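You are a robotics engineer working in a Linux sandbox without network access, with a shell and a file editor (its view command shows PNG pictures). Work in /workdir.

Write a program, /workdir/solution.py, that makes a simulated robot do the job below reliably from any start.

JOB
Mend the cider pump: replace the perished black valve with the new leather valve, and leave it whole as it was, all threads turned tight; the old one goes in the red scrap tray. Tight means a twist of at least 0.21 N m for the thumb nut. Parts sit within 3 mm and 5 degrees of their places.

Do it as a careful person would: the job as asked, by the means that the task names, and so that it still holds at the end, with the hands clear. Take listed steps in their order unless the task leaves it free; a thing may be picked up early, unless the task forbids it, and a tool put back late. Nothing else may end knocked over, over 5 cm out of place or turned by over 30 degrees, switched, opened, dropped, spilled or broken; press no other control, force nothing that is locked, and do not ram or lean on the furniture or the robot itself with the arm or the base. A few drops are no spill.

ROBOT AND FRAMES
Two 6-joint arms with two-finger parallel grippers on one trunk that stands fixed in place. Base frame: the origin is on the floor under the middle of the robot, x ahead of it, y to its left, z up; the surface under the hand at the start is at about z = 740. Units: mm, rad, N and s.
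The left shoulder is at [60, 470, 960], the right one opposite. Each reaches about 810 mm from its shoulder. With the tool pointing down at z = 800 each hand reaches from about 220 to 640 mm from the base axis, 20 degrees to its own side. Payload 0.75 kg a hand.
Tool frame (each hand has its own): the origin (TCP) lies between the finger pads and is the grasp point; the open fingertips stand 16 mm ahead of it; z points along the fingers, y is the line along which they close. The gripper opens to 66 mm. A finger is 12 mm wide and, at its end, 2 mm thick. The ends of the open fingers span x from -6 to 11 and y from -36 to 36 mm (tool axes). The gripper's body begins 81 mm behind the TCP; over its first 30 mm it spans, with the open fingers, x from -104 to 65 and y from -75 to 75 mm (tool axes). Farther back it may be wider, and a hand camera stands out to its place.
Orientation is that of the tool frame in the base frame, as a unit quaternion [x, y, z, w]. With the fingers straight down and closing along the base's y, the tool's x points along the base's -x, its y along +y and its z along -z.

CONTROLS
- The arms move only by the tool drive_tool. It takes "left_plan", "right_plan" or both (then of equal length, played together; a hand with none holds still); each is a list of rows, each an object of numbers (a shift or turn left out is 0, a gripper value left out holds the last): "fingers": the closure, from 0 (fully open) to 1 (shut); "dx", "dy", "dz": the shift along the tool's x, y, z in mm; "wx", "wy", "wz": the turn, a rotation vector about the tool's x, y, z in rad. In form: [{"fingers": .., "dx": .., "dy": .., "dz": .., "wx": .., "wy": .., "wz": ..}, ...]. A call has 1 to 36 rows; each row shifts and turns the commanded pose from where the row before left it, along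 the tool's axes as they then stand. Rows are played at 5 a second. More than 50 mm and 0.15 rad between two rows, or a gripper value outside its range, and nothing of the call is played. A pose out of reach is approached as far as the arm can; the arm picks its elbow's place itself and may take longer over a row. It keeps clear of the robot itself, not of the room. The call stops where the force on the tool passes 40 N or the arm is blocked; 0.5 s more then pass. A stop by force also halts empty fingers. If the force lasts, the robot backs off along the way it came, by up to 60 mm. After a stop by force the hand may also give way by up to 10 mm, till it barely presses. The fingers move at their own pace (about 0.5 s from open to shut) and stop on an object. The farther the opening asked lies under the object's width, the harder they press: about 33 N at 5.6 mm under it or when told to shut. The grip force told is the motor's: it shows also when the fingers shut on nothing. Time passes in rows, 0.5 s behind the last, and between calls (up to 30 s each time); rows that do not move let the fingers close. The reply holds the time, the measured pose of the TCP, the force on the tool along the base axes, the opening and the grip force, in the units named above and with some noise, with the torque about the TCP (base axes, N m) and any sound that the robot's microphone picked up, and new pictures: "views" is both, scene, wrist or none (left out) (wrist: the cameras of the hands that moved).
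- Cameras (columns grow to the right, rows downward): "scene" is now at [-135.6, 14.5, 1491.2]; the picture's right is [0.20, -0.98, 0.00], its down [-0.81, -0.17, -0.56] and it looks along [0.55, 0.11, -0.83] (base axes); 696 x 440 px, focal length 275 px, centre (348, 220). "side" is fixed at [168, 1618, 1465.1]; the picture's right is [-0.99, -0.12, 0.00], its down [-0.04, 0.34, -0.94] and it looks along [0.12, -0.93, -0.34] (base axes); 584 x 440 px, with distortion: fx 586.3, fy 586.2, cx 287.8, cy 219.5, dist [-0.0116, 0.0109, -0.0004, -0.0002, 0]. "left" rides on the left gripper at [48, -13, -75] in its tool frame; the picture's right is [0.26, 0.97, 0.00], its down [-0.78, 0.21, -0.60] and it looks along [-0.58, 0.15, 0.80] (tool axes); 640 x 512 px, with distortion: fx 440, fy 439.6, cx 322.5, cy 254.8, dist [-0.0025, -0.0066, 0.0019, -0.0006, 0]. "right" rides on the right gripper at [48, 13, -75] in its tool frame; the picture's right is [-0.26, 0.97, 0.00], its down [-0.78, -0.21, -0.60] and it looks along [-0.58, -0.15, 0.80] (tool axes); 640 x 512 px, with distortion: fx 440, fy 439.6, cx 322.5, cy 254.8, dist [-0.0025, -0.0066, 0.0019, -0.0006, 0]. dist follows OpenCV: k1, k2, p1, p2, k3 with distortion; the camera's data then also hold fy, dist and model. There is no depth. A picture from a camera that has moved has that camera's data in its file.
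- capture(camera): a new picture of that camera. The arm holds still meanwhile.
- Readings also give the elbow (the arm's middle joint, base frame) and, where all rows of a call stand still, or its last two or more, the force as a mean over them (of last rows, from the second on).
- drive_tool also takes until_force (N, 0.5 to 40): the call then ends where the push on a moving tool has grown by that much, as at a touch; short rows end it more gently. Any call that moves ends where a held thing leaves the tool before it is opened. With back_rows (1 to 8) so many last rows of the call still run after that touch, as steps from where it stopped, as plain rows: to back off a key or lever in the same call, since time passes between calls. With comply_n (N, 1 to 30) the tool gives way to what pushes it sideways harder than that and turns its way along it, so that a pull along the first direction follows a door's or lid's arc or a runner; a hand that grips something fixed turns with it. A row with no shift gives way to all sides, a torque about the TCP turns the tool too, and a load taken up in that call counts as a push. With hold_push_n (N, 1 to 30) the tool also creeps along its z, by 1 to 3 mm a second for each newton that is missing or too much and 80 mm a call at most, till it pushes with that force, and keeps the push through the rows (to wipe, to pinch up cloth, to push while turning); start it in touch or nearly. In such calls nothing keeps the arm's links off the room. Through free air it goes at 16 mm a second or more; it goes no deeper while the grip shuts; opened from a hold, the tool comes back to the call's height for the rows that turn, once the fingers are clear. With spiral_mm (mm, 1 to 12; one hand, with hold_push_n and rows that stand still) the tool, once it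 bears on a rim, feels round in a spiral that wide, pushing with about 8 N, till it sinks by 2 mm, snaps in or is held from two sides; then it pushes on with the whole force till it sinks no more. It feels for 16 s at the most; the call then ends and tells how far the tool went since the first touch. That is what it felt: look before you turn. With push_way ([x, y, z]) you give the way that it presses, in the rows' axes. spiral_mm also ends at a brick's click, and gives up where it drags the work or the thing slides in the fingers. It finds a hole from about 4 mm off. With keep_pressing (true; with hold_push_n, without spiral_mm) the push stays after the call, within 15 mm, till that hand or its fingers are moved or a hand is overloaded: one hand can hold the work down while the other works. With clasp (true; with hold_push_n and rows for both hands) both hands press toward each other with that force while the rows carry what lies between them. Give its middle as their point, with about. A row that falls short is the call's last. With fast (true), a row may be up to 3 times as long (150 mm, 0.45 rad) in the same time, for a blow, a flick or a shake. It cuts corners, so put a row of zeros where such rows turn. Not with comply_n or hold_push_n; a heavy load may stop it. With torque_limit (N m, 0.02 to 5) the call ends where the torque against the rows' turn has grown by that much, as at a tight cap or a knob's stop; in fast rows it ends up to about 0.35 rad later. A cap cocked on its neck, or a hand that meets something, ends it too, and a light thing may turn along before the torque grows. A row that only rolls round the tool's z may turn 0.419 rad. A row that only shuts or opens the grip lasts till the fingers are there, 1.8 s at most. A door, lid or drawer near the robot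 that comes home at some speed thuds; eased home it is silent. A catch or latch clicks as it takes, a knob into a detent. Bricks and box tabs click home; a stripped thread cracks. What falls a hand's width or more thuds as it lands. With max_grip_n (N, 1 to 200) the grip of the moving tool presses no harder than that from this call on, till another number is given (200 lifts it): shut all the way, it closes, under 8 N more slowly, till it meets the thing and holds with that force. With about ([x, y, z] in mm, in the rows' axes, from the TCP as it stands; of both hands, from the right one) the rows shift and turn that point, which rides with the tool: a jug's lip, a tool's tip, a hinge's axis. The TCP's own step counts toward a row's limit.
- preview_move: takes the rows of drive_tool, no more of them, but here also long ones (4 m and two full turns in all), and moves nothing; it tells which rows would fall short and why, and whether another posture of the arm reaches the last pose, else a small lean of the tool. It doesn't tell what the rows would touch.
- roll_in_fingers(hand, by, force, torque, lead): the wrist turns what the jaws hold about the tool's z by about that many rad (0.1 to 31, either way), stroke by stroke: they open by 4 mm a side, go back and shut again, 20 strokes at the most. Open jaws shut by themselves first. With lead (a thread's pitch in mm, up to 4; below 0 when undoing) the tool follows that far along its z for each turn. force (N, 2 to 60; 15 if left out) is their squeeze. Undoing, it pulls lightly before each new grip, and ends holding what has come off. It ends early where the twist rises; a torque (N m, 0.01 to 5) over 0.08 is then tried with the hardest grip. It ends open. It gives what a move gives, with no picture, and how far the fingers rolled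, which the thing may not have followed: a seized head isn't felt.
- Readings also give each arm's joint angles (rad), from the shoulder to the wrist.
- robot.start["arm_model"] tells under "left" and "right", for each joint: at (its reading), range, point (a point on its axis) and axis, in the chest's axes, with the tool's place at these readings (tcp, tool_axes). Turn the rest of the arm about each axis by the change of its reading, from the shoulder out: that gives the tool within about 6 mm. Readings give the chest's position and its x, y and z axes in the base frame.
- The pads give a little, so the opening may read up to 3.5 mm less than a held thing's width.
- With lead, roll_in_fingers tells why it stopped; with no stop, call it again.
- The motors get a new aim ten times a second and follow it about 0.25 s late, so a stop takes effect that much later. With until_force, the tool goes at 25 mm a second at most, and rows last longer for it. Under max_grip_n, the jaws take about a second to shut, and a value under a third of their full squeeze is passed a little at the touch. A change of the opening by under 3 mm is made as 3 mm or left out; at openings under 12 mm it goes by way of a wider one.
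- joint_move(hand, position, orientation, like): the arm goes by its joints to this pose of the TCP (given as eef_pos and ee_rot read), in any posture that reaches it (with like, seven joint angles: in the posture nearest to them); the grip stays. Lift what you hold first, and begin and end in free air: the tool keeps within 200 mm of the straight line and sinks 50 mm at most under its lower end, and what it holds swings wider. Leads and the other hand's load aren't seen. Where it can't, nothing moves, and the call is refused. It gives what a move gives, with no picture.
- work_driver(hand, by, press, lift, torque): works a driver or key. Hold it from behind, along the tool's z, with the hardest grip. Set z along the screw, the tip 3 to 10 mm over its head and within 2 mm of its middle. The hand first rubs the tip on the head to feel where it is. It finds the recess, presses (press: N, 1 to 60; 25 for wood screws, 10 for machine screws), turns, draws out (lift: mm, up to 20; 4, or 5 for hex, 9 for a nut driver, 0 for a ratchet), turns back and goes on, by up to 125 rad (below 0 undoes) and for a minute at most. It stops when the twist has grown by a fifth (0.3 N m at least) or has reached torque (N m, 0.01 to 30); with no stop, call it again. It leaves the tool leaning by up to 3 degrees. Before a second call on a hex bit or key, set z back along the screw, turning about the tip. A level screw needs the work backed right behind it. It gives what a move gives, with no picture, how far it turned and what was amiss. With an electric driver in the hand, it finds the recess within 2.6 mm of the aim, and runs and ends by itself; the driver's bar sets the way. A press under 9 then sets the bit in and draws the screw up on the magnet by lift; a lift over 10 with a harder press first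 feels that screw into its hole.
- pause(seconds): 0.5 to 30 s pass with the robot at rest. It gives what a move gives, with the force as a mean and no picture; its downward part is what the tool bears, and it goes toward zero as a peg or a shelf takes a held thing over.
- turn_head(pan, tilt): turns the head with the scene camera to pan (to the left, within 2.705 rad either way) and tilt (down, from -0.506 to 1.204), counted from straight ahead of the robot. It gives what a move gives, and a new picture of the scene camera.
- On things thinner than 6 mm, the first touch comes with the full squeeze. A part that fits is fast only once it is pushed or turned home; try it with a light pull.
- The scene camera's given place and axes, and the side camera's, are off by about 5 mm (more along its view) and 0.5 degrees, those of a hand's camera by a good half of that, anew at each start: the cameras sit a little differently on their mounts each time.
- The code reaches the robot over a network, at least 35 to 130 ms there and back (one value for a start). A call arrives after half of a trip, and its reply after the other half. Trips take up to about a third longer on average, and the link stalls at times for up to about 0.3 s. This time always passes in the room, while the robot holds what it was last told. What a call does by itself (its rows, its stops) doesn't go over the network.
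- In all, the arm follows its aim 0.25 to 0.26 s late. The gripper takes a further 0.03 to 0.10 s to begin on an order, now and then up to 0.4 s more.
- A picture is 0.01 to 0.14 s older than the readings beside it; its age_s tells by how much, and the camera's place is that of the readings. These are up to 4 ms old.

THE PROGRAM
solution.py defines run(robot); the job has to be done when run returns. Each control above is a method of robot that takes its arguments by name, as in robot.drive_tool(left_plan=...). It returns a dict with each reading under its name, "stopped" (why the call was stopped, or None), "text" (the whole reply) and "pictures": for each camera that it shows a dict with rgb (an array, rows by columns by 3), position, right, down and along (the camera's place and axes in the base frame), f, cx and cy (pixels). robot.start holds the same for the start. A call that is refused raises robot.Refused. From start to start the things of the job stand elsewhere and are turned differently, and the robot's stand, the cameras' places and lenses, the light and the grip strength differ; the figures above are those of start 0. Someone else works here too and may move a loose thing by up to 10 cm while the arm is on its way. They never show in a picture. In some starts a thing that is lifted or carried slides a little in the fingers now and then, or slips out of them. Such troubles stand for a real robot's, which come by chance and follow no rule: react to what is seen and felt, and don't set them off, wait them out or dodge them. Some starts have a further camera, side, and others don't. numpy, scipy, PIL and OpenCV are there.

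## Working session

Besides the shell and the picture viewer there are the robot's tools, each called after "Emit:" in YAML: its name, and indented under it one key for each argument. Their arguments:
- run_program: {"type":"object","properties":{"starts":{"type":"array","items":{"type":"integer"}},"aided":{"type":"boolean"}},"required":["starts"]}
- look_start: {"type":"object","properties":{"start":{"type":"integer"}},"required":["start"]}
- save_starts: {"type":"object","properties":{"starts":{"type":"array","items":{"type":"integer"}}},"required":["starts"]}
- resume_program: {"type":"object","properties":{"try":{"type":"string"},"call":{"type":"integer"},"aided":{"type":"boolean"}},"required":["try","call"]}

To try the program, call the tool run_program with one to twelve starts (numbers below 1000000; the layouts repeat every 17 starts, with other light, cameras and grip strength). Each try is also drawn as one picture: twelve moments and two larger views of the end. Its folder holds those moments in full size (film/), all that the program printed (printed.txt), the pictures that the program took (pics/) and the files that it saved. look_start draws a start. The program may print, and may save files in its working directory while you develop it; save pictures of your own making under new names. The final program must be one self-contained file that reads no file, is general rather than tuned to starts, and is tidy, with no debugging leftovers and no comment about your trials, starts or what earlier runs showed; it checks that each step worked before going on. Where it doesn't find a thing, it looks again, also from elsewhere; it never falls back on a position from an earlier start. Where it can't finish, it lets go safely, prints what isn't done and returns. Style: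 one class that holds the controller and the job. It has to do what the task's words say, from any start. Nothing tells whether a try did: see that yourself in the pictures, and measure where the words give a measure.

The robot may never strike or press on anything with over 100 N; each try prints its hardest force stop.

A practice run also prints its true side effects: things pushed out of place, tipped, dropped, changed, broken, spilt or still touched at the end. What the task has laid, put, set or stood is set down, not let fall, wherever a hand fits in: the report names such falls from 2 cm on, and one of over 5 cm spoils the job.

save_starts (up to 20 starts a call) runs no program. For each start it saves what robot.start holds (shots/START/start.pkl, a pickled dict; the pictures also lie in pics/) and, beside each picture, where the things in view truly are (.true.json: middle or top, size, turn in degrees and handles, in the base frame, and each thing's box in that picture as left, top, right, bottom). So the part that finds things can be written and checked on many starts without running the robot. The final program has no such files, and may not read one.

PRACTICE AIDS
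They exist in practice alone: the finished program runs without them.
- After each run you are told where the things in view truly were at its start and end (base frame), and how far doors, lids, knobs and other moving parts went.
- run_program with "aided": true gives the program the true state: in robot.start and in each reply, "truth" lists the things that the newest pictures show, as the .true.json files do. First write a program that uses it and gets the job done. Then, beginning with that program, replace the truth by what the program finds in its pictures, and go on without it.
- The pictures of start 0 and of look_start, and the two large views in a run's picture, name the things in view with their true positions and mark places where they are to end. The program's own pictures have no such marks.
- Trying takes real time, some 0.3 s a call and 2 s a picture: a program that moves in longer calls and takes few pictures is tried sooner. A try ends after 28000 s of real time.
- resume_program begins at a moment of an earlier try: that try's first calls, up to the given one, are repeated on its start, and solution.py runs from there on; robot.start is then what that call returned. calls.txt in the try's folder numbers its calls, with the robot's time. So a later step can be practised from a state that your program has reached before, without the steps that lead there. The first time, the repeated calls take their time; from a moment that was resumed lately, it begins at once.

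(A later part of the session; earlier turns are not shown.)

```bash
cd /workdir && cat src/a_geom.py src/b_solid.py src/c_parts.py src/d_view.py
```

```text
from functools import partial
from itertools import product, takewhile
from types import SimpleNamespace as Record

import cv2
import numpy as np
from scipy.optimize import least_squares
from scipy.spatial.transform import Rotation

# ---------------------------------------------------------------- geometry

TABLE = 740.0
BENCH = ((200.0, 620.0), (-560.0, 560.0))  # the x and y of the table that the hands can get at
UP = np.array([0.0, 0.0, 1.0])


def turn(vector):
    return Rotation.from_rotvec(np.array(vector, float)).as_matrix()


def turn_of(matrix):
    return Rotation.from_matrix(matrix[:3, :3]).as_rotvec()


def frame(position=(0, 0, 0), rotation=None):
    pose = np.eye(4)
    pose[:3, 3] = position
    if rotation is not None:
        pose[:3, :3] = rotation
    return pose


def inverse(pose):
    return frame(-pose[:3, :3].T @ pose[:3, 3], pose[:3, :3].T)


def apply(pose, points):
    return np.asarray(points, float) @ pose[:3, :3].T + pose[:3, 3]


def unit(vector):
    vector = np.asarray(vector, float)
    return vector / (np.linalg.norm(vector, axis=-1, keepdims=True) + 1e-12)


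def wrap(angle):
    return (angle + np.pi) % (2 * np.pi) - np.pi


def heading(vector):
    return float(np.arctan2(vector[1], vector[0]))


def level(angle):
    return np.array([np.cos(angle), np.sin(angle), 0.0])


def aligning(a, b):
    """The least rotation that takes direction a to direction b."""
    axis = np.cross(unit(a), unit(b))
    return turn(unit(axis) * np.arctan2(np.linalg.norm(axis), unit(a) @ unit(b)))


def nudged(pose, step, pivot):
    """The pose shifted by step[:3] and turned by step[3:] about the pivot, in the outer axes."""
    rotation = turn(step[3:])
    return frame(pivot + step[:3] + rotation @ (pose[:3, 3] - pivot), rotation @ pose[:3, :3])


def gap(pose, goal, point):
    """The shift of a point that rides with the pose, and the turn, that lead to the goal."""
    return np.r_[apply(goal, point) - apply(pose, point), turn_of(goal @ inverse(pose))]


def tilt_of(pose):
    return float(np.arccos(np.clip(pose[2, 2], -1, 1)))


def standing(x, y, z, yaw=0.0):
    return frame((x, y, z), turn(UP * yaw))


def backed(tool, back=0.0, up=0.0):
    """The tool's pose drawn back along its fingers and raised."""
    return frame(UP * up - tool[:3, 2] * back) @ tool


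# ---------------------------------------------------------------- solids and their outlines

def round_solid(stuff, radius, low, high, x=0.0, y=0.0, top=None, bore=0.0, rims='lh'):
    """An upright cylinder, cone or tube; rims names those of its low and high rims that show."""
    return Record(stuff=stuff, place=frame((x, y, low)), half=None, radius=radius, bore=bore,
                  top=radius if top is None else top, length=high - low, rims=rims)


def pipe(stuff, radius, start, end, rims=''):
    way = np.subtract(end, start)
    return Record(stuff=stuff, place=frame(start, aligning(UP, way)), half=None, radius=radius,
                  bore=0.0, top=radius, length=np.linalg.norm(way), rims=rims)


def block(stuff, length, width, low, high, x=0.0, y=0.0, rims='lhs'):
    """A box; rims names those of its low, high and side edges that show."""
    return Record(stuff=stuff, place=frame((x, y, (low + high) / 2)),
                  half=np.array([length, width, high - low]) / 2, rims=rims)


def placed(solids, pose):
    return [Record(**{**vars(solid), 'place': pose @ solid.place}) for solid in solids]


def middle_of(solids):
    return np.mean([solid.place[:3, 3] for solid in solids], 0)


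def entry(solid, origin, rays):
    """Where each ray origin + t * ray enters the solid (t; inf where it misses)."""
    back = inverse(solid.place)
    o, d = apply(back, origin), rays @ back[:3, :3].T + 1e-9
    if solid.half is not None:
        a, b = (-solid.half - o) / d, (solid.half - o) / d
        near, far = np.minimum(a, b).max(1), np.maximum(a, b).min(1)
        return np.where((near < far) & (near > 0), near, np.inf)

    def crossing(radius, slope):
        r = radius + slope * o[2]
        qa = d[:, 0] ** 2 + d[:, 1] ** 2 - (slope * d[:, 2]) ** 2
        qb = o[0] * d[:, 0] + o[1] * d[:, 1] - slope * r * d[:, 2]
        square = qb ** 2 - qa * (o[0] ** 2 + o[1] ** 2 - r ** 2)
        root = np.sqrt(np.where(square > 0, square, np.nan))
        return (-qb - root) / qa, (-qb + root) / qa

    slope = (solid.top - solid.radius) / solid.length
    a, b = -o[2] / d[:, 2], (solid.length - o[2]) / d[:, 2]
    near, far = np.minimum(a, b), np.maximum(a, b)
    at = o + near[:, None] * d
    across = np.hypot(at[:, 0], at[:, 1])
    first = np.where((across <= solid.radius + slope * at[:, 2]) & (across >= solid.bore), near, np.inf)
    walls = [crossing(solid.radius, slope)[0]] + ([crossing(solid.bore, 0.0)[1]] if solid.bore else [])
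    for wall in walls:
        first = np.where((wall > near) & (wall < far) & (wall < first), wall, first)
    return np.where(first > 0, first, np.inf)


def cast(scene, origin, rays):
    """The nearest hit of each ray among (solids, pose) pairs, and the stuff that it is made of."""
    depth, stuff = np.full(len(rays), np.inf), np.zeros(len(rays), int)
    for solids, pose in scene:
        back = inverse(pose)
        o, d = apply(back, origin), rays @ back[:3, :3].T
        for solid in solids:
            t = entry(solid, o, d)
            stuff = np.where(t < depth, solid.stuff, stuff)
            depth = np.minimum(t, depth)
    return depth, stuff


def outline(solids, eye, spacing):
    """Points and tangents along the rims, edges and silhouettes of solids as seen from the eye."""
    points, tangents = [], []
    for solid in solids:
        lines, rings = [], []
        if solid.half is not None:
            for axis in range(3):
                for signs in ((1, 1), (1, -1), (-1, 1), (-1, -1)):
                    corner = np.roll((1,) + signs, axis) * solid.half
                    if ('s' if axis == 2 else 'h' if corner[2] > 0 else 'l') in solid.rims:
                        lines.append((corner, corner * np.roll((-1, 1, 1), axis)))
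        else:
            o = apply(inverse(solid.place), eye)
            slope = (solid.top - solid.radius) / solid.length
            cosine = (solid.radius + slope * o[2]) / (np.hypot(o[0], o[1]) + 1e-9)
            if abs(cosine) < 1:
                for side in (-1, 1):
                    out = level(heading(o) + side * np.arccos(cosine))
                    lines.append((out * solid.radius, out * solid.top + UP * solid.length))
            if 'l' in solid.rims:
                rings.append((solid.radius, 0.0))
            if 'h' in solid.rims:
                rings.append((solid.top, solid.length))
            if solid.bore and 'b' in solid.rims:
                rings.append((solid.bore, solid.length))
        local = [np.zeros((0, 6))]
        for a, b in lines:
            count = int(round(np.linalg.norm(b - a) / spacing))
            along = (np.arange(count)[:, None] + 0.5) / max(count, 1)
            local.append(np.hstack([a + along * (b - a), np.tile(unit(b - a), (count, 1))]))
        for radius, z in rings:
            angle = np.linspace(0, 2 * np.pi, max(10, int(2 * np.pi * radius / spacing)), endpoint=False)
            c, s = np.cos(angle), np.sin(angle)
            local.append(np.column_stack([radius * c, radius * s, z + 0 * c, -s, c, 0 * c]))
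        local = np.vstack(local)
        points.append(apply(solid.place, local[:, :3]))
        tangents.append(local[:, 3:] @ solid.place[:3, :3].T)
    return np.vstack(points), np.vstack(tangents)


def distance(solids, pose, points):
    """How far each point lies outside the solids."""
    local, least = apply(inverse(pose), points), np.full(len(points), np.inf)
    for solid in solids:
        at = (local - solid.place[:3, 3]) @ solid.place[:3, :3]
        if solid.half is not None:
            beyond = np.abs(at) - solid.half
        else:
            across = np.hypot(at[:, 0], at[:, 1])
            radius = solid.radius + (solid.top - solid.radius) * np.clip(at[:, 2] / solid.length, 0, 1)
            beyond = np.column_stack([np.maximum(across - radius, (solid.bore or -np.inf) - across),
                                      np.abs(at[:, 2] - solid.length / 2) - solid.length / 2])
        least = np.minimum(least, np.linalg.norm(np.maximum(beyond, 0), axis=1) + np.minimum(beyond.max(1), 0))
    return least


def skin(solids, spacing):
    """Points all over the faces of the solids."""
    found = []
    for solid in solids:
        if solid.half is not None:
            grid = np.stack(np.meshgrid(*[np.linspace(-half, half, int(2 * half / spacing) + 2)
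                                          for half in solid.half]), -1).reshape(-1, 3)
            local = grid[(np.abs(grid) >= solid.half).any(1)]
        else:
            rings = [(solid.radius + (solid.top - solid.radius) * share, solid.length * share)
                     for share in np.linspace(0, 1, int(solid.length / spacing) + 2)]
            rings += [(radius, z) for outer, z in ((solid.radius, 0), (solid.top, solid.length))
                      for radius in np.arange(outer - spacing, solid.bore, -spacing)]
            local = np.array([level(angle) * radius + UP * z for radius, z in rings
                              for angle in np.linspace(0, 2 * np.pi, int(6.3 * radius / spacing) + 3)[1:]])
        found.append(apply(solid.place, local))
    return np.vstack(found)

# ---------------------------------------------------------------- the parts, each about its own bottom middle
# In the foot's axes x runs along the line of the two tie rods and the spout points along -y.

OTHER, WOOD, STEEL, GREEN, COPPER, BRASS, LEATHER, RED, RUBBER = range(9)
ROD_X, ROD_TOP, THREAD_TOP, THREAD_PITCH = 58.0, 163.0, 162.35, 1.25

FOOT = [block(WOOD, 219, 149.3, 0.4, 26.2), block(GREEN, 138, 28, 26, 38, rims=''),
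        round_solid(GREEN, 39.9, 26, 38, rims='l'), round_solid(GREEN, 39.9, 38, 42.8, top=35.5, rims=''),
        round_solid(GREEN, 35.9, 42.8, 51.6, bore=28.9, rims='lhb'), pipe(BRASS, 6.8, (0, 30, 35), (0, 72, 35))]
HEAD = [round_solid(GREEN, 28.9, 0, 9.8), round_solid(GREEN, 16.9, 9.8, 23, rims='h'),
        pipe(BRASS, 5.5, (0, -15, 16.6), (0, -45.5, 18.2)), pipe(BRASS, 5.5, (0, -45.5, 18.2), (0, -57.2, 9.6)),
        pipe(BRASS, 5.5, (0, -57.2, 9.6), (0, -60.4, -1.5))]
GUARD = [round_solid(STEEL, 21.9, 0, 4.2, bore=17.4, rims='lhb'), round_solid(STEEL, 22, 20, 27)]
TRAY = [block(RED, 126.6, 126.6, 0, 4, rims='')]
for sign in (-1, 1):
    FOOT += [pipe(GREEN, 6.2, (-69, sign * 14, 31.9), (69, sign * 14, 31.9)),
             pipe(GREEN, 6.2, (sign * 69, -14, 31.9), (sign * 69, 14, 31.9)),
             round_solid(STEEL, 6.85, 38, 43.8, sign * ROD_X),
             round_solid(STEEL, 3.85, 43.8, ROD_TOP, sign * ROD_X, rims='')]
    GUARD += [block(STEEL, 4, 10, 4, 20, x=sign * 19.5, rims='s'), block(STEEL, 10, 4, 4, 20, y=sign * 19.5, rims='s')]
    HEAD += [round_solid(GREEN, 11.8, 0, 9.8, sign * ROD_X), block(GREEN, 24, 17.7, 0, 9.6, sign * 38.3)]
    TRAY += [block(RED, 0.6, 110, 0, 25, x=sign * 64.3, rims='lh'),
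             block(RED, 110, 0.6, 0, 25, y=sign * 64.3, rims='lh')]
BARREL = [round_solid(COPPER, 27.8, 0, 100, bore=24.3, rims='lhb')]
PLUNGER = [round_solid(OTHER, 19.8, 0, 13, top=23.3, rims='l'), round_solid(OTHER, 23.3, 13, 20.5, rims='h'),
           round_solid(STEEL, 5.8, 20.5, 113, rims=''), round_solid(WOOD, 11.9, 113, 125, rims='l'),
           round_solid(WOOD, 11.9, 125, 131, top=18, rims=''), round_solid(WOOD, 18, 131, 145, rims=''),
           round_solid(WOOD, 18, 145, 149, top=15.5, rims=''), round_solid(WOOD, 15.5, 149, 151.5, top=5, rims='')]
NUT = [round_solid(BRASS, 9, 0, 6.4, rims='l'), round_solid(BRASS, 14, 6.4, 17.7, bore=4, rims='lhb')]
NEW_VALVE = [round_solid(LEATHER, 27, 0, 3.6), round_solid(BRASS, 12.6, 3.6, 17.7)]
OLD_VALVE = [round_solid(RUBBER, 27, 0, 3.6), round_solid(RUBBER, 12.6, 3.6, 17.7, rims='h')]
DISH = [round_solid(OTHER, 76, 0, 12, bore=48)]
ROBOT = [block(OTHER, 600, 1400, 700, 832, x=-110)] + [round_solid(OTHER, 70, 832, 1050, 60, y) for y in (-470, 470)]


def part(solids, quality=0.5, colour=0.4, yaws=(0.0,), leeway=0.2, weight=0.0, rests=(), **grip):
    """A part counts as seen from that quality and colour of fit on, is sought at those yaws, and set within a leeway.

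    It is gripped with the pad point (tool axes) on its axis at height, from jaws opened to opening, which then
    read within widths. The tool has one of the leans, comes in from the standoff, and frees the part by a lift.
    On the way to its seat it passes gates: heights at which it starts, is through and stops, and the part to follow.
    After a fall it may lie at one of the tilts in rests, and is then gripped at the height of its waist."""
    points = skin(solids, 9.0)
    return Record(solids=solids, skin=points, radius=np.hypot(*points.T[:2]).max(), top=points[:, 2].max(),
                  quality=quality, colour=colour, yaws=yaws, leeway=leeway, weight=weight, rests=rests, **grip)


NUT_GRIP = dict(pad=(0, 0, 8), height=12, opening=38, widths=(22, 30), leans=(0, 0.2, 0.4, 0.55), lift=20,
                standoff=32, rests=(0.91, np.pi / 2, np.pi), waist=12)
VALVE_GRIP = dict(pad=(2, 0, 12), height=13, opening=40, widths=(18, 27), leans=(0.6, 0.75, 0.9, 0.3, 0), lift=32,
                  standoff=50, gates=[(15, 7, 1, 'foot')], rests=(2.37, np.pi), waist=2)
NUTS, TALL = ('first nut', 'second nut'), ('barrel', 'plunger')
SMALL = (*NUTS, 'guard', 'old valve', 'new valve')
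ALL_ROUND, QUARTERS = np.arange(24) * np.pi / 12, np.array([0, 1, -1, 2]) * np.pi / 2
PARTS = {
    'foot': part(FOOT, colour=0.3, yaws=np.arange(-12, 0) * np.pi / 12),
    'tray': part(TRAY, quality=0.55, yaws=np.arange(6) * np.pi / 12),
    'head': part(HEAD, colour=0.0, yaws=ALL_ROUND, weight=2.8), 'dish': part(DISH),
    'plunger': part(PLUNGER, colour=0.0, yaws=ALL_ROUND, leeway=0.013, weight=3.0, pad=(0, 0, 5), height=138,
                    opening=56, widths=(30, 40), leans=(1.0, 0.75, 1.25), lift=100, standoff=45,
                    gates=[(68, 7, -2, 'foot')]),
    'barrel': part(BARREL, quality=0.62, colour=0.55, weight=5.2, pad=(2, 0, 5), height=85, opening=66,
                   widths=(50, 58), leans=(0.9, 0.65, 1.15), lift=42, standoff=55,
                   gates=[(32, 23, 14, 'guard'), (11, 3.5, -2, 'foot')], rests=(np.pi / 2,), waist=50),
    'guard': part(GUARD, quality=0.6, yaws=np.arange(4) * np.pi / 8, leeway=0.04, pad=(2, 0, 6), height=23.5,
                  opening=58, widths=(39, 48), leans=(0.6, 0.75, 0.9), lift=30, standoff=50,
                  gates=[(18, 8, 1, 'foot')], rests=(np.pi / 2, np.pi), waist=18),
    'old valve': part(OLD_VALVE, quality=0.55, **VALVE_GRIP),
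    'new valve': part(NEW_VALVE, quality=0.6, colour=0.3, **VALVE_GRIP),
    **{name: part(NUT, quality=0.55, colour=0.2, **NUT_GRIP) for name in NUTS}}

# Where each part belongs, in the foot's axes.
SEATS = {'old valve': frame((0, 0, 42)), 'new valve': frame((0, 0, 42)), 'guard': frame((0, 0, 46)),
< truncated lines 305-335 >
... pictures

def make_view(picture, pose):
    """An undistorted picture whose camera stands at the pose (axes: right, down, along)."""
    focal = np.array([picture['f'], picture.get('fy', picture['f'])], float)
    centre = np.array([picture['cx'], picture['cy']], float)
    rgb = np.ascontiguousarray(picture['rgb'][..., :3])
    if picture.get('dist') is not None:
        lens = np.array([[focal[0], 0, centre[0]], [0, focal[1], centre[1]], [0, 0, 1]])
        rgb = cv2.undistort(rgb, lens, np.array(picture['dist'], float))
    tone = cv2.GaussianBlur(16 * np.sqrt(rgb.astype(np.float32)), (0, 0), 0.7)
    free = np.zeros(rgb.shape[:2], bool)
    free[5:-5, 5:-5] = True
    return Record(rgb=rgb, tone=tone, focal=focal, centre=centre, pose=pose, free=free, clues=None)


def camera_pose(picture):
    axes = np.column_stack([picture['right'], picture['down'], picture['along']])
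    return frame(picture['position'], Rotation.from_matrix(axes).as_matrix())


def project(view, points):
    seen = apply(inverse(view.pose), points)
    return seen[..., :2] / np.maximum(seen[..., 2:], 1.0) * view.focal + view.centre


def rays_of(view, pixels):
    flat = (np.asarray(pixels, float) - view.centre) / view.focal
    return np.concatenate([flat, np.ones(flat.shape[:-1] + (1,))], -1) @ view.pose[:3, :3].T


def on_level(view, pixels, z):
    rays, eye = rays_of(view, pixels), view.pose[:3, 3]
    return eye + rays * (z - eye[2]) / np.minimum(rays[..., 2:], -1e-3)


def pick(image, pixels):
    column = np.clip(np.rint(pixels[..., 0]).astype(int), 0, image.shape[1] - 1)
    row = np.clip(np.rint(pixels[..., 1]).astype(int), 0, image.shape[0] - 1)
    return image[row, column]


def image_normals(view, points, tangents):
    pixels = project(view, points)
    along = unit(project(view, points + 0.1 * tangents) - pixels)
    return pixels, np.column_stack([along[:, 1], -along[:, 0]])


def profiles(image, pixels, normals, offsets):
    """The picture's values along each normal, averaged a little across it."""
    total = 0
    for side in (-1.5, 0.0, 1.5):
        at = (pixels + side * normals[:, ::-1] * (1, -1))[:, None] + offsets[None, :, None] * normals[:, None]
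        at = at.astype(np.float32)
        total = total + cv2.remap(image, at[..., 0], at[..., 1], cv2.INTER_LINEAR,
                                  borderMode=cv2.BORDER_REPLICATE)
    return total / 3


def best_peak(strength, score, offsets):
    """For each row the offset, between samples, of the peak of strength with the best score."""
    peak = (strength[:, 1:-1] >= strength[:, 2:]) & (strength[:, 1:-1] > strength[:, :-2])
    score = score[:, 1:-1] * peak
    rows, at = np.arange(len(score)), score.argmax(1) + 1
    a, b, c = strength[rows, at - 1], strength[rows, at], strength[rows, at + 1]
    shift = np.clip(0.5 * (a - c) / (a - 2 * b + c - 1e-6), -1, 1) * (offsets[1] - offsets[0])
    return offsets[at] + shift, b * (score.max(1) > 0)


# ---------------------------------------------------------------- the fingers, as the hand camera sees them

FINGER_BACK, FINGER_TIP_BACK = (-26.15, 6.65, -50.0), (-2.07, -0.07, 16.34)
FINGER_TIP_FRONT, FINGER_FRONT = (8.14, 0.02, 16.52), (17.05, 22.3, -30.0)
FINGER_TIP_OUTER = (8.14, 1.38, 16.06)
FINGER_ROOT = [(22, 7, -42), (22, 60, -42), (-26, 7, -50), (-26, 60, -50), (20, 7, -64), (20, 60, -64)]


def finger_points(points, width, side):
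    return (np.array(points, float) + (0, width / 2, 0)) * (1, side, 1)


def calibrate(picture, mount, width):
    """The hand camera's pose in the tool frame, from the straight edges of the open fingers."""
    points, tangents = [], []
    for side in (-1, 1):
        corner = FINGER_TIP_OUTER if side * mount[1, 3] > 0 else FINGER_TIP_FRONT
        for ends, span in (((FINGER_BACK, FINGER_TIP_BACK), (0.1, 0.95, 30)),
                           ((FINGER_TIP_BACK, FINGER_TIP_FRONT), (0.2, 0.8, 12)),
                           ((corner, FINGER_FRONT), (0.06, 0.7, 25))):
            a, b = finger_points(ends, width, side)
            points.append(a + np.linspace(*span)[:, None] * (b - a))
            tangents.append(np.tile(unit(b - a) * side, (span[2], 1)))
    points, tangents = np.vstack(points), np.vstack(tangents)
    view = make_view(picture, mount)
    bright = cv2.GaussianBlur(view.rgb.astype(np.float32), (0, 0), 0.8).max(2)
    spread = np.array([3, 3, 3, 0.004, 0.004, 0.004])
    step = np.zeros(6)
    for reach in (45, 30, 20, 12, 6, 3):
        view.pose = nudged(mount, step, mount[:3, 3])
        pixels, normals = image_normals(view, points, tangents)
        offsets = np.arange(-reach - 4, reach + 4.1, 0.5)
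        values = profiles(bright, pixels, normals, offsets)
        rise = values[:, 8:-4] - values[:, 4:-8]
        shift, strength = best_peak(rise, rise * (values[:, :-12] < 70), offsets[6:-6])
        good = (strength > 15) & pick(view.free, pixels)
        found = pixels + shift[:, None] * normals

        def misfit(trial):
            view.pose = nudged(mount, trial, mount[:3, 3])
            return np.r_[((project(view, points) - found) * normals).sum(1)[good], trial / spread]

        step = least_squares(misfit, step, loss='cauchy', f_scale=max(1, reach / 5), x_scale=spread).x
    return nudged(mount, step, mount[:3, 3]), np.sum(np.abs(misfit(step)[:-6]) < 1.2) / len(points)


def mask_fingers(view, mount, width):
    """Marks the fingers' share of a hand camera's picture as not free."""
    tool_view = Record(pose=mount, focal=view.focal, centre=view.centre)
    mask = np.zeros(view.free.shape, np.uint8)
    blade = [FINGER_BACK, FINGER_TIP_BACK, FINGER_TIP_FRONT, FINGER_TIP_OUTER, FINGER_FRONT, (-29, 7.4, -58),
             (20, 29, -45), (18, 7, -58)]
    for side in (-1, 1):
        for piece in (blade, FINGER_ROOT):
            corners = project(tool_view, finger_points(piece, width, side))
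            cv2.fillConvexPoly(mask, cv2.convexHull(np.rint(corners).astype(np.int32)), 1)
    view.free &= cv2.dilate(mask, np.ones((9, 9), np.uint8)) == 0


# ---------------------------------------------------------------- fitting a part's outline to a picture

def visible_outline(view, solids, pose, others, pixel_spacing):
    eye = view.pose[:3, 3]
    middle = apply(pose, middle_of(solids))
    spacing = pixel_spacing * np.linalg.norm(middle - eye) / view.focal[0]
    points, tangents = outline(solids, apply(inverse(pose), eye), spacing)
    keep = pick(view.free, project(view, apply(pose, points)))
    points, tangents = points[keep], tangents[keep]
    rays = apply(pose, points) - eye
    depth, _ = cast([(solids, pose)] + list(others), eye, rays)
    keep = (1 - depth) * np.linalg.norm(rays, axis=1) < 0.8
    return points[keep], tangents[keep]


def firmness(aside, up, tilt, yaw):
    """The weight of a guess from which a pose may stray by so much."""
    return np.diag(np.array([aside, aside, up, tilt, tilt, yaw]) ** -2.0)


def spin_lock(pose):
    """The weight that keeps a round part from turning about its own axis."""
    axis = np.r_[0, 0, 0, pose[:3, 2]]
    return 1e6 * np.outer(axis, axis)


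def refine(view, solids, pose, guess, prior, others, reaches):
    """Draws the outline onto the picture's edges; prior is the weight of the guess."""
    middle = middle_of(solids)
    result = Record(pose=pose, quality=0.0, count=0, weight=prior)
    for reach in reaches:
        points, tangents = visible_outline(view, solids, pose, others, 5.0)
        if len(points) < 15:
            return Record(pose=pose, quality=0.0, count=0, weight=result.weight)
        pixels, normals = image_normals(view, apply(pose, points), tangents @ pose[:3, :3].T)
        offsets = np.arange(-reach - 1.5, reach + 1.6, 0.5)
        values = profiles(view.tone, pixels, normals, offsets)
        rise = np.linalg.norm(values[:, 2:] - values[:, :-2], axis=2)
        offsets = offsets[1:-1]
        shift, strength = best_peak(rise, np.minimum(rise, 25) * np.exp(-(offsets / reach) ** 2), offsets)
        found, trust = pixels + shift[:, None] * normals, np.clip((strength - 3) / 9, 0, 1)
        for _ in range(3):
            spots, pivot = apply(pose, points), apply(pose, middle)
            here = project(view, spots)
            error = ((found - here) * normals).sum(1)
            slope = np.column_stack([((project(view, spots + 0.01 * axis) - here) * normals).sum(1) / 0.01
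                                     for axis in np.eye(3)])
            slope = np.hstack([slope, np.cross(spots - pivot, slope)])
            share = 0.25 * trust / (1 + (error / max(0.8, reach / 3)) ** 2)
            weight = slope.T @ (slope * share[:, None]) + prior
            pull = slope.T @ (share * error) - prior @ gap(guess, pose, middle)
            pose = nudged(pose, np.linalg.solve(weight, pull), pivot)
        near = np.abs(error) < np.maximum(1.5, 0.55 * view.focal[0] / apply(inverse(view.pose), spots)[:, 2])
        result = Record(pose=pose, quality=float(np.mean(trust * near)), count=len(points), weight=weight)
    return result


# For each stuff that has a colour of its own: log(green / red), log(blue / green), and how far each may stray.
HUES = {GREEN: (0.25, -0.18, 0.22, 0.2), COPPER: (-0.65, -0.42, 0.25, 0.2), BRASS: (-0.34, -0.66, 0.25, 0.22),
        LEATHER: (-0.3, -0.45, 0.14, 0.1), RED: (-0.9, -0.11, 0.4, 0.2)}
EDGE_WAYS = 8


def clues(view):
    """Maps from 0 to 1 of the edges in each of their ways, followed by one for the colour of each stuff."""
    if view.clues is None:
        soft = cv2.GaussianBlur(view.tone, (0, 0), 1.8)
        across, down = cv2.Sobel(soft, -1, 1, 0) / 40, cv2.Sobel(soft, -1, 0, 1) / 40
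        edges = np.stack([np.minimum(np.linalg.norm(across * np.cos(way) + down * np.sin(way), axis=2), 1)
                          for way in np.arange(EDGE_WAYS) * np.pi / EDGE_WAYS], -1)
        edges = np.maximum(edges - 0.6 * np.roll(edges, EDGE_WAYS // 2, -1), 0)
        rgb = (soft / 16) ** 2 + 6
        u, v = np.log(rgb[..., 1] / rgb[..., 0]), np.log(rgb[..., 2] / rgb[..., 1])
        colours = np.zeros(u.shape + (RUBBER + 1,), np.float32)
        for stuff, (u0, v0, du, dv) in HUES.items():
            colours[..., stuff] = np.clip(2 - 2 * np.hypot((u - u0) / du, (v - v0) / dv), 0, 1)
        colours[..., RUBBER] = np.clip((110 - rgb.max(2)) / 40, 0, 1)
        view.clues = np.where(view.free[..., None], np.dstack([edges, colours]), 0.1).astype(np.float32)
    return view.clues


def probes(view, solids, pose, others):
    """The points at which a part should show edges and colours, with the clue and the share of each."""
    eye = view.pose[:3, 3]
    points, tangents = visible_outline(view, solids, pose, others, 7.0)
    _, normals = image_normals(view, apply(pose, points), tangents @ pose[:3, :3].T)
    ways = np.rint(np.arctan2(normals[:, 1], normals[:, 0]) * EDGE_WAYS / np.pi).astype(int) % EDGE_WAYS
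    corners = project(view, apply(pose, skin(solids, 40)))
    low, high = np.maximum(corners.min(0), 0), np.minimum(corners.max(0), view.rgb.shape[1::-1])
    pixels = np.stack(np.meshgrid(*np.linspace(low, high, 24).T), -1).reshape(-1, 2)
    rays = rays_of(view, pixels[pick(view.free, pixels)])
    depth, stuff = cast([(solids, pose)], eye, rays)
    keep = (depth < cast(others, eye, rays)[0]) & np.isin(stuff, [*HUES, RUBBER])
    shares = np.r_[np.full(len(ways), 1 / max(len(ways), 1)), np.full(keep.sum(), 0.6 / max(keep.sum(), 1))]
    return (np.vstack([apply(pose, points), eye + rays[keep] * depth[keep, None]]),
            np.r_[ways, EDGE_WAYS + stuff[keep]], shares)


def agreement(view, pixels, layers, shares):
    maps = clues(view)
    columns = np.clip(np.rint(pixels[..., 0]).astype(int), 0, maps.shape[1] - 1)
    rows = np.clip(np.rint(pixels[..., 1]).astype(int), 0, maps.shape[0] - 1)
    return maps[rows, columns, layers] @ shares


def scan(view, solids, poses, area=BENCH):
    """The places in an area of the table at which a part in one of the poses best explains the picture, best first."""
    clues(view)
    whole = Record(**{**vars(view), 'free': np.ones((1, 1), bool)})
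    size = np.ptp(skin(solids, 40)[:, 0])
    pitch, found = 50 + size / 2, []
    for x, y in product(*[np.arange(low, high, pitch) + min(pitch, high - low) / 2 for low, high in area]):
        depth = apply(inverse(view.pose), (x, y, TABLE))[2]
        beside = np.abs(project(view, (x, y, TABLE)) - view.centre) - view.centre
        if not 60 < depth < 750 or beside.max() * depth / view.focal[0] > pitch / 2:
            continue
        steps = np.linspace(-pitch / 2, pitch / 2, min(41, int(pitch / max(size / 30, depth / 180)) + 2))
        shifts = np.stack(np.meshgrid(steps, steps, [0.0]), -1).reshape(-1, 1, 3)
        for pose in standing(x, y, TABLE) @ np.array(poses):
            points, layers, shares = probes(whole, solids, pose, ())
            score = agreement(view, project(view, points + shifts), layers, shares)
            found.append((score.max(), frame(shifts[score.argmax(), 0]) @ pose))
    return [pose for _, pose in sorted(found, key=lambda item: -item[0])]


def likely_shifts(view, solids, pose, others, reach, count):
    """The shifts in the picture, up to reach pixels, at which the part meets most clues."""
    points, layers, shares = probes(view, solids, pose, others)
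    if len(points) < 10:
        return []
    pixels, steps = project(view, points), np.arange(-(reach // 3), reach // 3 + 1) * 3.0
    shifts = np.stack(np.meshgrid(steps, steps), -1)
    score = agreement(view, pixels + shifts[:, :, None], layers, shares)
    peaks = np.argwhere(score >= cv2.dilate(score, np.ones((5, 5), np.uint8)))
    return [shifts[row, column] for row, column in peaks[np.argsort(-score[tuple(peaks.T)])[:count]]]


def fit(view, solids, guess, prior, others=(), reach=0, tries=3):
    """The pose of a part near the guess, searched up to reach pixels away, and how well it fits."""
    starts = [guess]
    middle = apply(guess, middle_of(solids))
    depth = apply(inverse(view.pose), middle)[2]
    for shift in likely_shifts(view, solids, guess, others, reach, tries) if reach else []:
        starts.append(frame(view.pose[:3, :2] @ (shift * depth / view.focal)) @ guess)
    rough = [refine(view, solids, start, guess, prior, others, (10, 8, 6, 4)) for start in starts]
    most = max(1, max(result.count for result in rough))
    strays = [gap(guess, result.pose, middle_of(solids)) for result in rough]
    best = rough[np.argmax([result.quality * np.sqrt(result.count / most) * np.exp(-stray @ prior @ stray / 50)
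                            for result, stray in zip(rough, strays)])]
    best = refine(view, solids, best.pose, guess, prior, others, (5, 4, 3, 2.5))
    points, layers, _ = probes(view, solids, best.pose, others)
    coloured = layers >= EDGE_WAYS
    best.colour = agreement(view, project(view, points), layers, coloured / coloured.sum()) if coloured.any() else 1.0
    return best
```

```bash
cd /workdir && sed -n 68,103p src/c_parts.py && cat src/m_core.py
```

```text
                  gates=[(18, 8, 1, 'foot')], rests=(np.pi / 2, np.pi), waist=18),
    'old valve': part(OLD_VALVE, quality=0.55, **VALVE_GRIP),
    'new valve': part(NEW_VALVE, quality=0.6, colour=0.3, **VALVE_GRIP),
    **{name: part(NUT, quality=0.55, colour=0.2, **NUT_GRIP) for name in NUTS}}

# Where each part belongs, in the foot's axes.
SEATS = {'old valve': frame((0, 0, 42)), 'new valve': frame((0, 0, 42)), 'guard': frame((0, 0, 46)),
         'barrel': frame((0, 0, 46)), 'plunger': frame((0, 0, 73)), 'head': frame((0, 0, 146)),
         NUTS[0]: frame((-ROD_X, 0, 156)), NUTS[1]: frame((ROD_X, 0, 156))}
HEAD_ON_PISTON = frame((0, 0, 26))
TRAY_FLOOR = frame((0, 0, 4))
# The poses in which a part looks the same as it stands.
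ALIKE = {'guard': [standing(0, 0, 0, angle) for angle in QUARTERS],
         'barrel': [np.eye(4), frame(UP * 100, turn((np.pi, 0, 0)))]}


def grasp(name, way, lean, height=None):
    """The tool's pose, in the part's axes, that grips it from that heading and with that lean."""
    axes = aimed(way, lean)
    return frame(UP * (height or PARTS[name].height) - axes @ PARTS[name].pad, axes)


def lying(name, tilt, way=0.0):
    """The pose of a part that lies over the origin, its top tilted toward the heading way."""
    axes = turn(UP * way) @ turn((0, tilt, 0))
    return frame((*(axes[:2, 2] * -PARTS[name].top / 2), -np.min(PARTS[name].skin @ axes[2])), axes)


def upright_poses(name):
    return [standing(0, 0, 0, yaw) for yaw in PARTS[name].yaws]


def fallen_poses(name, count):
    """The poses in which a part may lie after a fall, at so many headings."""
    return [lying(name, tilt, way) @ standing(0, 0, 0, yaw) for tilt in PARTS[name].rests
            for way in np.arange(count if tilt < 3 else 1) * 2 * np.pi / count for yaw in PARTS[name].yaws[::2]]


# ---------------------------------------------------------------- the controller and the job

SIDES, PARTNER = {'left': 1, 'right': -1}, {'left': 'right', 'right': 'left'}
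FULL_WIDTH = 66.0
FOOT_SPREAD = np.array([50, 50, 0.5])
TURNS = np.arange(-31, 32) * 0.1
# A detour goes back along the fingers, up, toward the shoulder and aside, and leans the tool outward.
SHORT_DETOURS = [(back, up, inward, 0, 0) for back, up, inward in (
    (0, 0, 0), (50, 0, 0), (0, 50, 0), (0, 15, 60), (70, 60, 0), (0, 75, 70), (0, 140, 0), (0, 130, 130),
    (0, 230, 40))]
WIDE_DETOURS = SHORT_DETOURS + list(product((0,), (25, 90, 170), (0, 80), (-110, 0, 110), (0, 0.4)))
LOOKOUTS = [(x, y) for x in (300, 470) for y in (-360, -60, 60, 360)]
PARKING = [(x, y) for x in range(285, 450, 32) for y in range(-440, 441, 40)]
# How the tool leans toward a fallen part's top, and on which side it has its camera; the best come first.
FALLEN_LEANS = [(-0.6, 1), (-0.45, 1), (-0.85, -1), (-0.3, 1), (-0.6, -1), (-0.15, 1), (0, 1), (-0.3, -1), (0, -1),
                (0.3, 1), (0.3, -1)]
STROKE_LEANS = (0.0, 0.04, 0.08, 0.13, 0.19, 0.26, 0.33, 0.4, 0.5, 0.6)
TIGHT, FIRM = 0.33, 0.36


class PumpMender:
    """Controls both arms and does the job.

    A LookupError names a part that is not as expected and has to be looked for; a RuntimeError ends the job."""

    def __init__(self, robot):
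        self.robot, self.now = robot, robot.start
        chest = frame(self.now['chest position'], np.array(self.now['chest axes']).T)
        self.arms = {hand: make_arm(self.now['arm_model'][hand], chest) for hand in SIDES}
        self.motors = {hand: Record(aim=self.joints(hand), pivot=self.read(hand)[:3, 3], lag=LAG_MEAN,
                                    doubt=np.diag(LAG_SPREAD ** 2), fixed_at=self.joints(hand), resting=False)
                       for hand in SIDES}
        size = len(ERROR_SPREAD)
        self.slots = {'left': slice(0, size), 'right': slice(size, 2 * size), 'foot': slice(2 * size, None)}
        self.belief = np.zeros(2 * size + 3)
        self.doubt = np.diag(np.r_[ERROR_SPREAD, ERROR_SPREAD, FOOT_SPREAD] ** 2)
        self.mounts, self.things = {}, {}

    # ------------------------------------------------------------ where the hands are

    def read(self, hand):
        return frame(self.now[hand + '_eef_pos'], Rotation.from_quat(self.now[hand + '_ee_rot']).as_matrix())

    def joints(self, hand):
        coarse, fine = np.array(self.now[hand + '_joint angles'])[MOVING], solve(self.arms[hand], self.read(hand))
        return fine if fine is not None and np.abs(fine - coarse).max() < 0.03 else coarse

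    def width(self, hand):
        return float(self.now[hand + '_width'])

    def tool_at(self, hand, joints):
        """The best guess of the tool's true pose at these joint readings."""
        read = forward(self.arms[hand], joints)[0]
        return nudged(read, error_terms(self.arms[hand], joints) @ self.belief[self.slots[hand]], read[:3, 3])

    def tool(self, hand):
        read, terms = self.read(hand), error_terms(self.arms[hand], self.joints(hand))
        return nudged(read, terms @ self.belief[self.slots[hand]], read[:3, 3])

    def joints_for(self, hand, pose):
        """The joint readings at which the tool truly is at the pose; None if it is out of reach."""
        arm = self.arms[hand]
        joints = solve(arm, pose)
        for _ in range(3):
            if joints is not None:
                offset = error_terms(arm, joints) @ self.belief[self.slots[hand]]
                joints = solve(arm, nudged(pose, -offset, pose[:3, 3]))
        return joints

    def learn(self, hand, seen, middle):
        """Takes a fit of the pump's foot into the belief about the hand's offsets and the foot's place."""
        foot, tool, joints = self.pose('foot'), self.tool(hand), self.joints(hand)
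        drift = np.zeros(len(self.belief))
        travelled = min(1.0, 0.05 + np.linalg.norm(joints - self.motors[hand].fixed_at))
        drift[self.slots[hand]][-6:], drift[self.slots['foot']] = travelled * ERROR_REST ** 2, (0.05, 0.05, 4e-6)
        self.doubt, self.motors[hand].fixed_at = self.doubt + np.diag(drift), joints
        pivot = apply(seen.pose, middle)
        slope = np.zeros((6, len(self.belief)))
        slope[:, self.slots[hand]] = -carried(pivot - tool[:3, 3]) @ error_terms(self.arms[hand], joints)
        slope[:, self.slots['foot']] = carried(pivot - foot[:3, 3])[:, [0, 1, 5]]
        noise = 4 * np.linalg.inv(seen.weight)
        surprise = gap(foot, seen.pose, middle)
        if surprise @ np.linalg.solve(slope @ self.doubt @ slope.T + noise, surprise) > 40:
            self.doubt[self.slots['foot'], self.slots['foot']] += np.diag(FOOT_SPREAD ** 2)
        gain = self.doubt @ slope.T @ np.linalg.inv(slope @ self.doubt @ slope.T + noise)
        self.belief = self.belief + gain @ surprise
        self.doubt = self.doubt - gain @ slope @ self.doubt
        x, y, yaw = self.belief[self.slots['foot']]
        self.note('foot', 'table', standing(x, y, TABLE, yaw))

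    # ------------------------------------------------------------ driving the joints

    def drive(self, hand, rows, **options):
        """Plays rows that lead to the motors' aim; tells why, if they were stopped short of it."""
        motors = self.motors[hand]
        motors.resting = False
        for first in range(0, len(rows), 36):
            self.now = self.robot.drive_tool(**{hand + '_plan': rows[first:first + 36]}, **options)
            if self.now['stopped']:
                break
        if not self.now['stopped'] and np.abs(motors.aim - self.joints(hand)).max() > 0.25:
            self.now['stopped'] = 'the arm did not follow'
        if self.now['stopped']:
            motors.aim, motors.pivot = self.joints(hand), self.read(hand)[:3, 3]
            forget(motors, 0, 0.0)
        self.notice_slips()
        return self.now['stopped']

    def send(self, hand, aims, **options):
        """Leads the motors' aim through the joint angles."""
        motors = self.motors[hand]
        poses = [forward(self.arms[hand], joints)[0] for joints in [motors.aim] + list(aims)]
        motors.aim = aims[-1]
        return self.drive(hand, rows_through(between(poses, 49.0, 0.148)), **options)

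    def load(self, hand):
        return sum(PARTS[name].weight for name in self.group(hand)[1:])

    def lag_slopes(self, hand, joints, ways, pull=0.0):
        sag, play = lag_terms(self.arms[hand], joints, self.motors[hand].pivot, self.load(hand) + pull)
        return sag + np.reshape(ways, (-1, 1)) * play

    def aim_for(self, hand, joints, ways, pull=0.0):
        """The aim at which the joints, going in these ways, come to rest at these angles."""
        return joints + self.lag_slopes(hand, joints, ways, pull) @ self.motors[hand].lag

    def note_lag(self, hand, ways, before):
        """Learns the lag from where the joints came to rest after a free move in the given ways."""
        motors, joints = self.motors[hand], self.joints(hand)
        forget(motors, 6, np.exp(-0.03 - np.linalg.norm(joints - before)))
        slopes = self.lag_slopes(hand, joints, ways)
        for joint in np.flatnonzero(ways):
            way, slope = ways[joint], slopes[joint]
            surprise = motors.aim[joint] - joints[joint] - slope @ motors.lag
            if abs(joints[joint] - before[joint]) < 0.0012:
                surprise = way * max(way * surprise + JERK[joint], 0)
            spread = slope @ motors.doubt @ slope + JERK[joint] ** 2
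            gain = motors.doubt @ slope / max(spread, surprise ** 2 / 6)
            motors.lag = motors.lag + gain * surprise
            motors.doubt = motors.doubt - np.outer(gain, slope @ motors.doubt)

    def glide(self, hand, path, pace, free=True, pull=0.0, **options):
        """Leads the joints along the path, taking up their play; only a free move teaches their lag."""
        before = self.joints(hand)
        path = paced(self.arms[hand], [before] + path, pace)
        slack, aims = np.zeros(6), []
        for last, joints in zip([before] + list(path), path):
            slack = np.clip(slack + (joints - last) / 0.002, -1, 1)
            aims.append(self.aim_for(hand, joints, slack, pull))
        stopped = self.send(hand, aims, **options)
        if free and not stopped:
            self.note_lag(hand, np.trunc(slack), before)
        return stopped

    def straight(self, hand, start, goal):
        """The joint path that takes the tool straight to the goal; None if it leaves the arm's reach."""
        path = [self.joints_for(hand, pose) for pose in between([start, goal], 18.0, 0.1)[1:]]
        return None if any(joints is None for joints in path) else path

    def swing(self, hand, start, goal):
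        """The joint path to the goal on which all joints turn evenly."""
        first, last = self.joints_for(hand, start), self.joints_for(hand, goal)
        if first is None or last is None:
            return None
        return list(np.linspace(first, last, int(np.linalg.norm(last - first) / 0.06) + 2)[1:])

    def move(self, hand, goal, pace=12.0):
        """Goes straight to the goal, or as far toward it as the arm reaches."""
        path = [self.joints_for(hand, pose) for pose in between([self.tool(hand), goal], 18.0, 0.1)[1:]]
        return self.glide(hand, list(takewhile(lambda joints: joints is not None, path)) or [self.joints(hand)], pace)

    def edge(self, hand, goal, within, point, pull=None):
        """One small step to the goal with as few joints as will do; with a pull, the hand may meet something."""
        tool, before, scale = self.tool(hand), self.joints(hand), np.repeat(within, (2, 1, 2, 1))
        slopes = carried(tool[:3, :3] @ point) @ forward(self.arms[hand], before)[2]
        step = best_step(slopes / scale[:, None], gap(tool, goal, point) / scale)
        brink = self.aim_for(hand, before, np.sign(step), pull or 0.0)
        if not self.send(hand, [brink + 0.3 * step, brink + step]) and pull is None:
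            self.note_lag(hand, np.sign(step), before)

    def settle(self, hand, goal, within, point=(0, 0, 0), tries=8):
        """Edges the tool to the goal: within is how far the point may lie aside and up, and it may tilt and turn."""
        for _ in range(tries):
            if np.linalg.norm(gap(self.tool(hand), goal, point) / np.repeat(within, (2, 1, 2, 1))) < 1:
                break
            self.edge(hand, goal, within, point)

    def slide(self, name, goal, end, stride=5.0):
        """Edges the held part to the height end over the goal, pressing a little where it sticks; gives the height."""
        hand, point = self.holder(name), self.point(name)
        height, stuck = -gap(self.tool(hand), goal, point)[2], 0
        way = np.sign(end - height)
        while way * (end - height) > 1 and stuck < 3:
            step = min(stride, way * (end - height)) + 2 * (stuck > 0)
            self.edge(hand, backed(goal, up=height + way * step), (1, 2, 0.02, PARTS[name].leeway), point,
                      way * 2.0 * max(stuck - 1, 0))
            height, before = -gap(self.tool(hand), goal, point)[2], height
            stuck = stuck + 1 if way * (height - before) < 1.2 else max(stuck - 1, 0)
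        return height

    def relax(self, hand):
        """Takes all push off the joints, so that they neither press nor creep."""
        self.send(hand, [self.aim_for(hand, self.joints(hand), 0)])

    def swivel(self, hand, point, angle, press=0.0, **options):
        """Turns the tool about the upright through a point of it, pressing down with that force."""
        tool = self.tool(hand)
        path = [self.joints_for(hand, nudged(tool, np.r_[-UP * press * min(0.5, 2 * share), UP * angle * share],
                                             apply(tool, point))) for share in np.arange(1, 9) / 8]
        return self.glide(hand, [joints for joints in path if joints is not None], 14, False, -press, **options)

    def roll(self, hand, angle, before=(), after=(), **options):
        """Rolls the wrist alone, between other rows; anticlockwise, where the tool points down."""
        arm, motors, count = self.arms[hand], self.motors[hand], int(abs(angle) / 0.4) + 1
        motors.aim = motors.aim - (0, 0, 0, 0, 0, angle * arm.axes[5] @ arm.tool[:3, 2])
        return self.drive(hand, [*before, *[{'wz': -angle / count}] * count, *after], **options)

    def jaws(self, hand, width):
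        self.drive(hand, [{'fingers': float(np.clip(1 - width / FULL_WIDTH, 0, 1))}])
        return self.width(hand)
```

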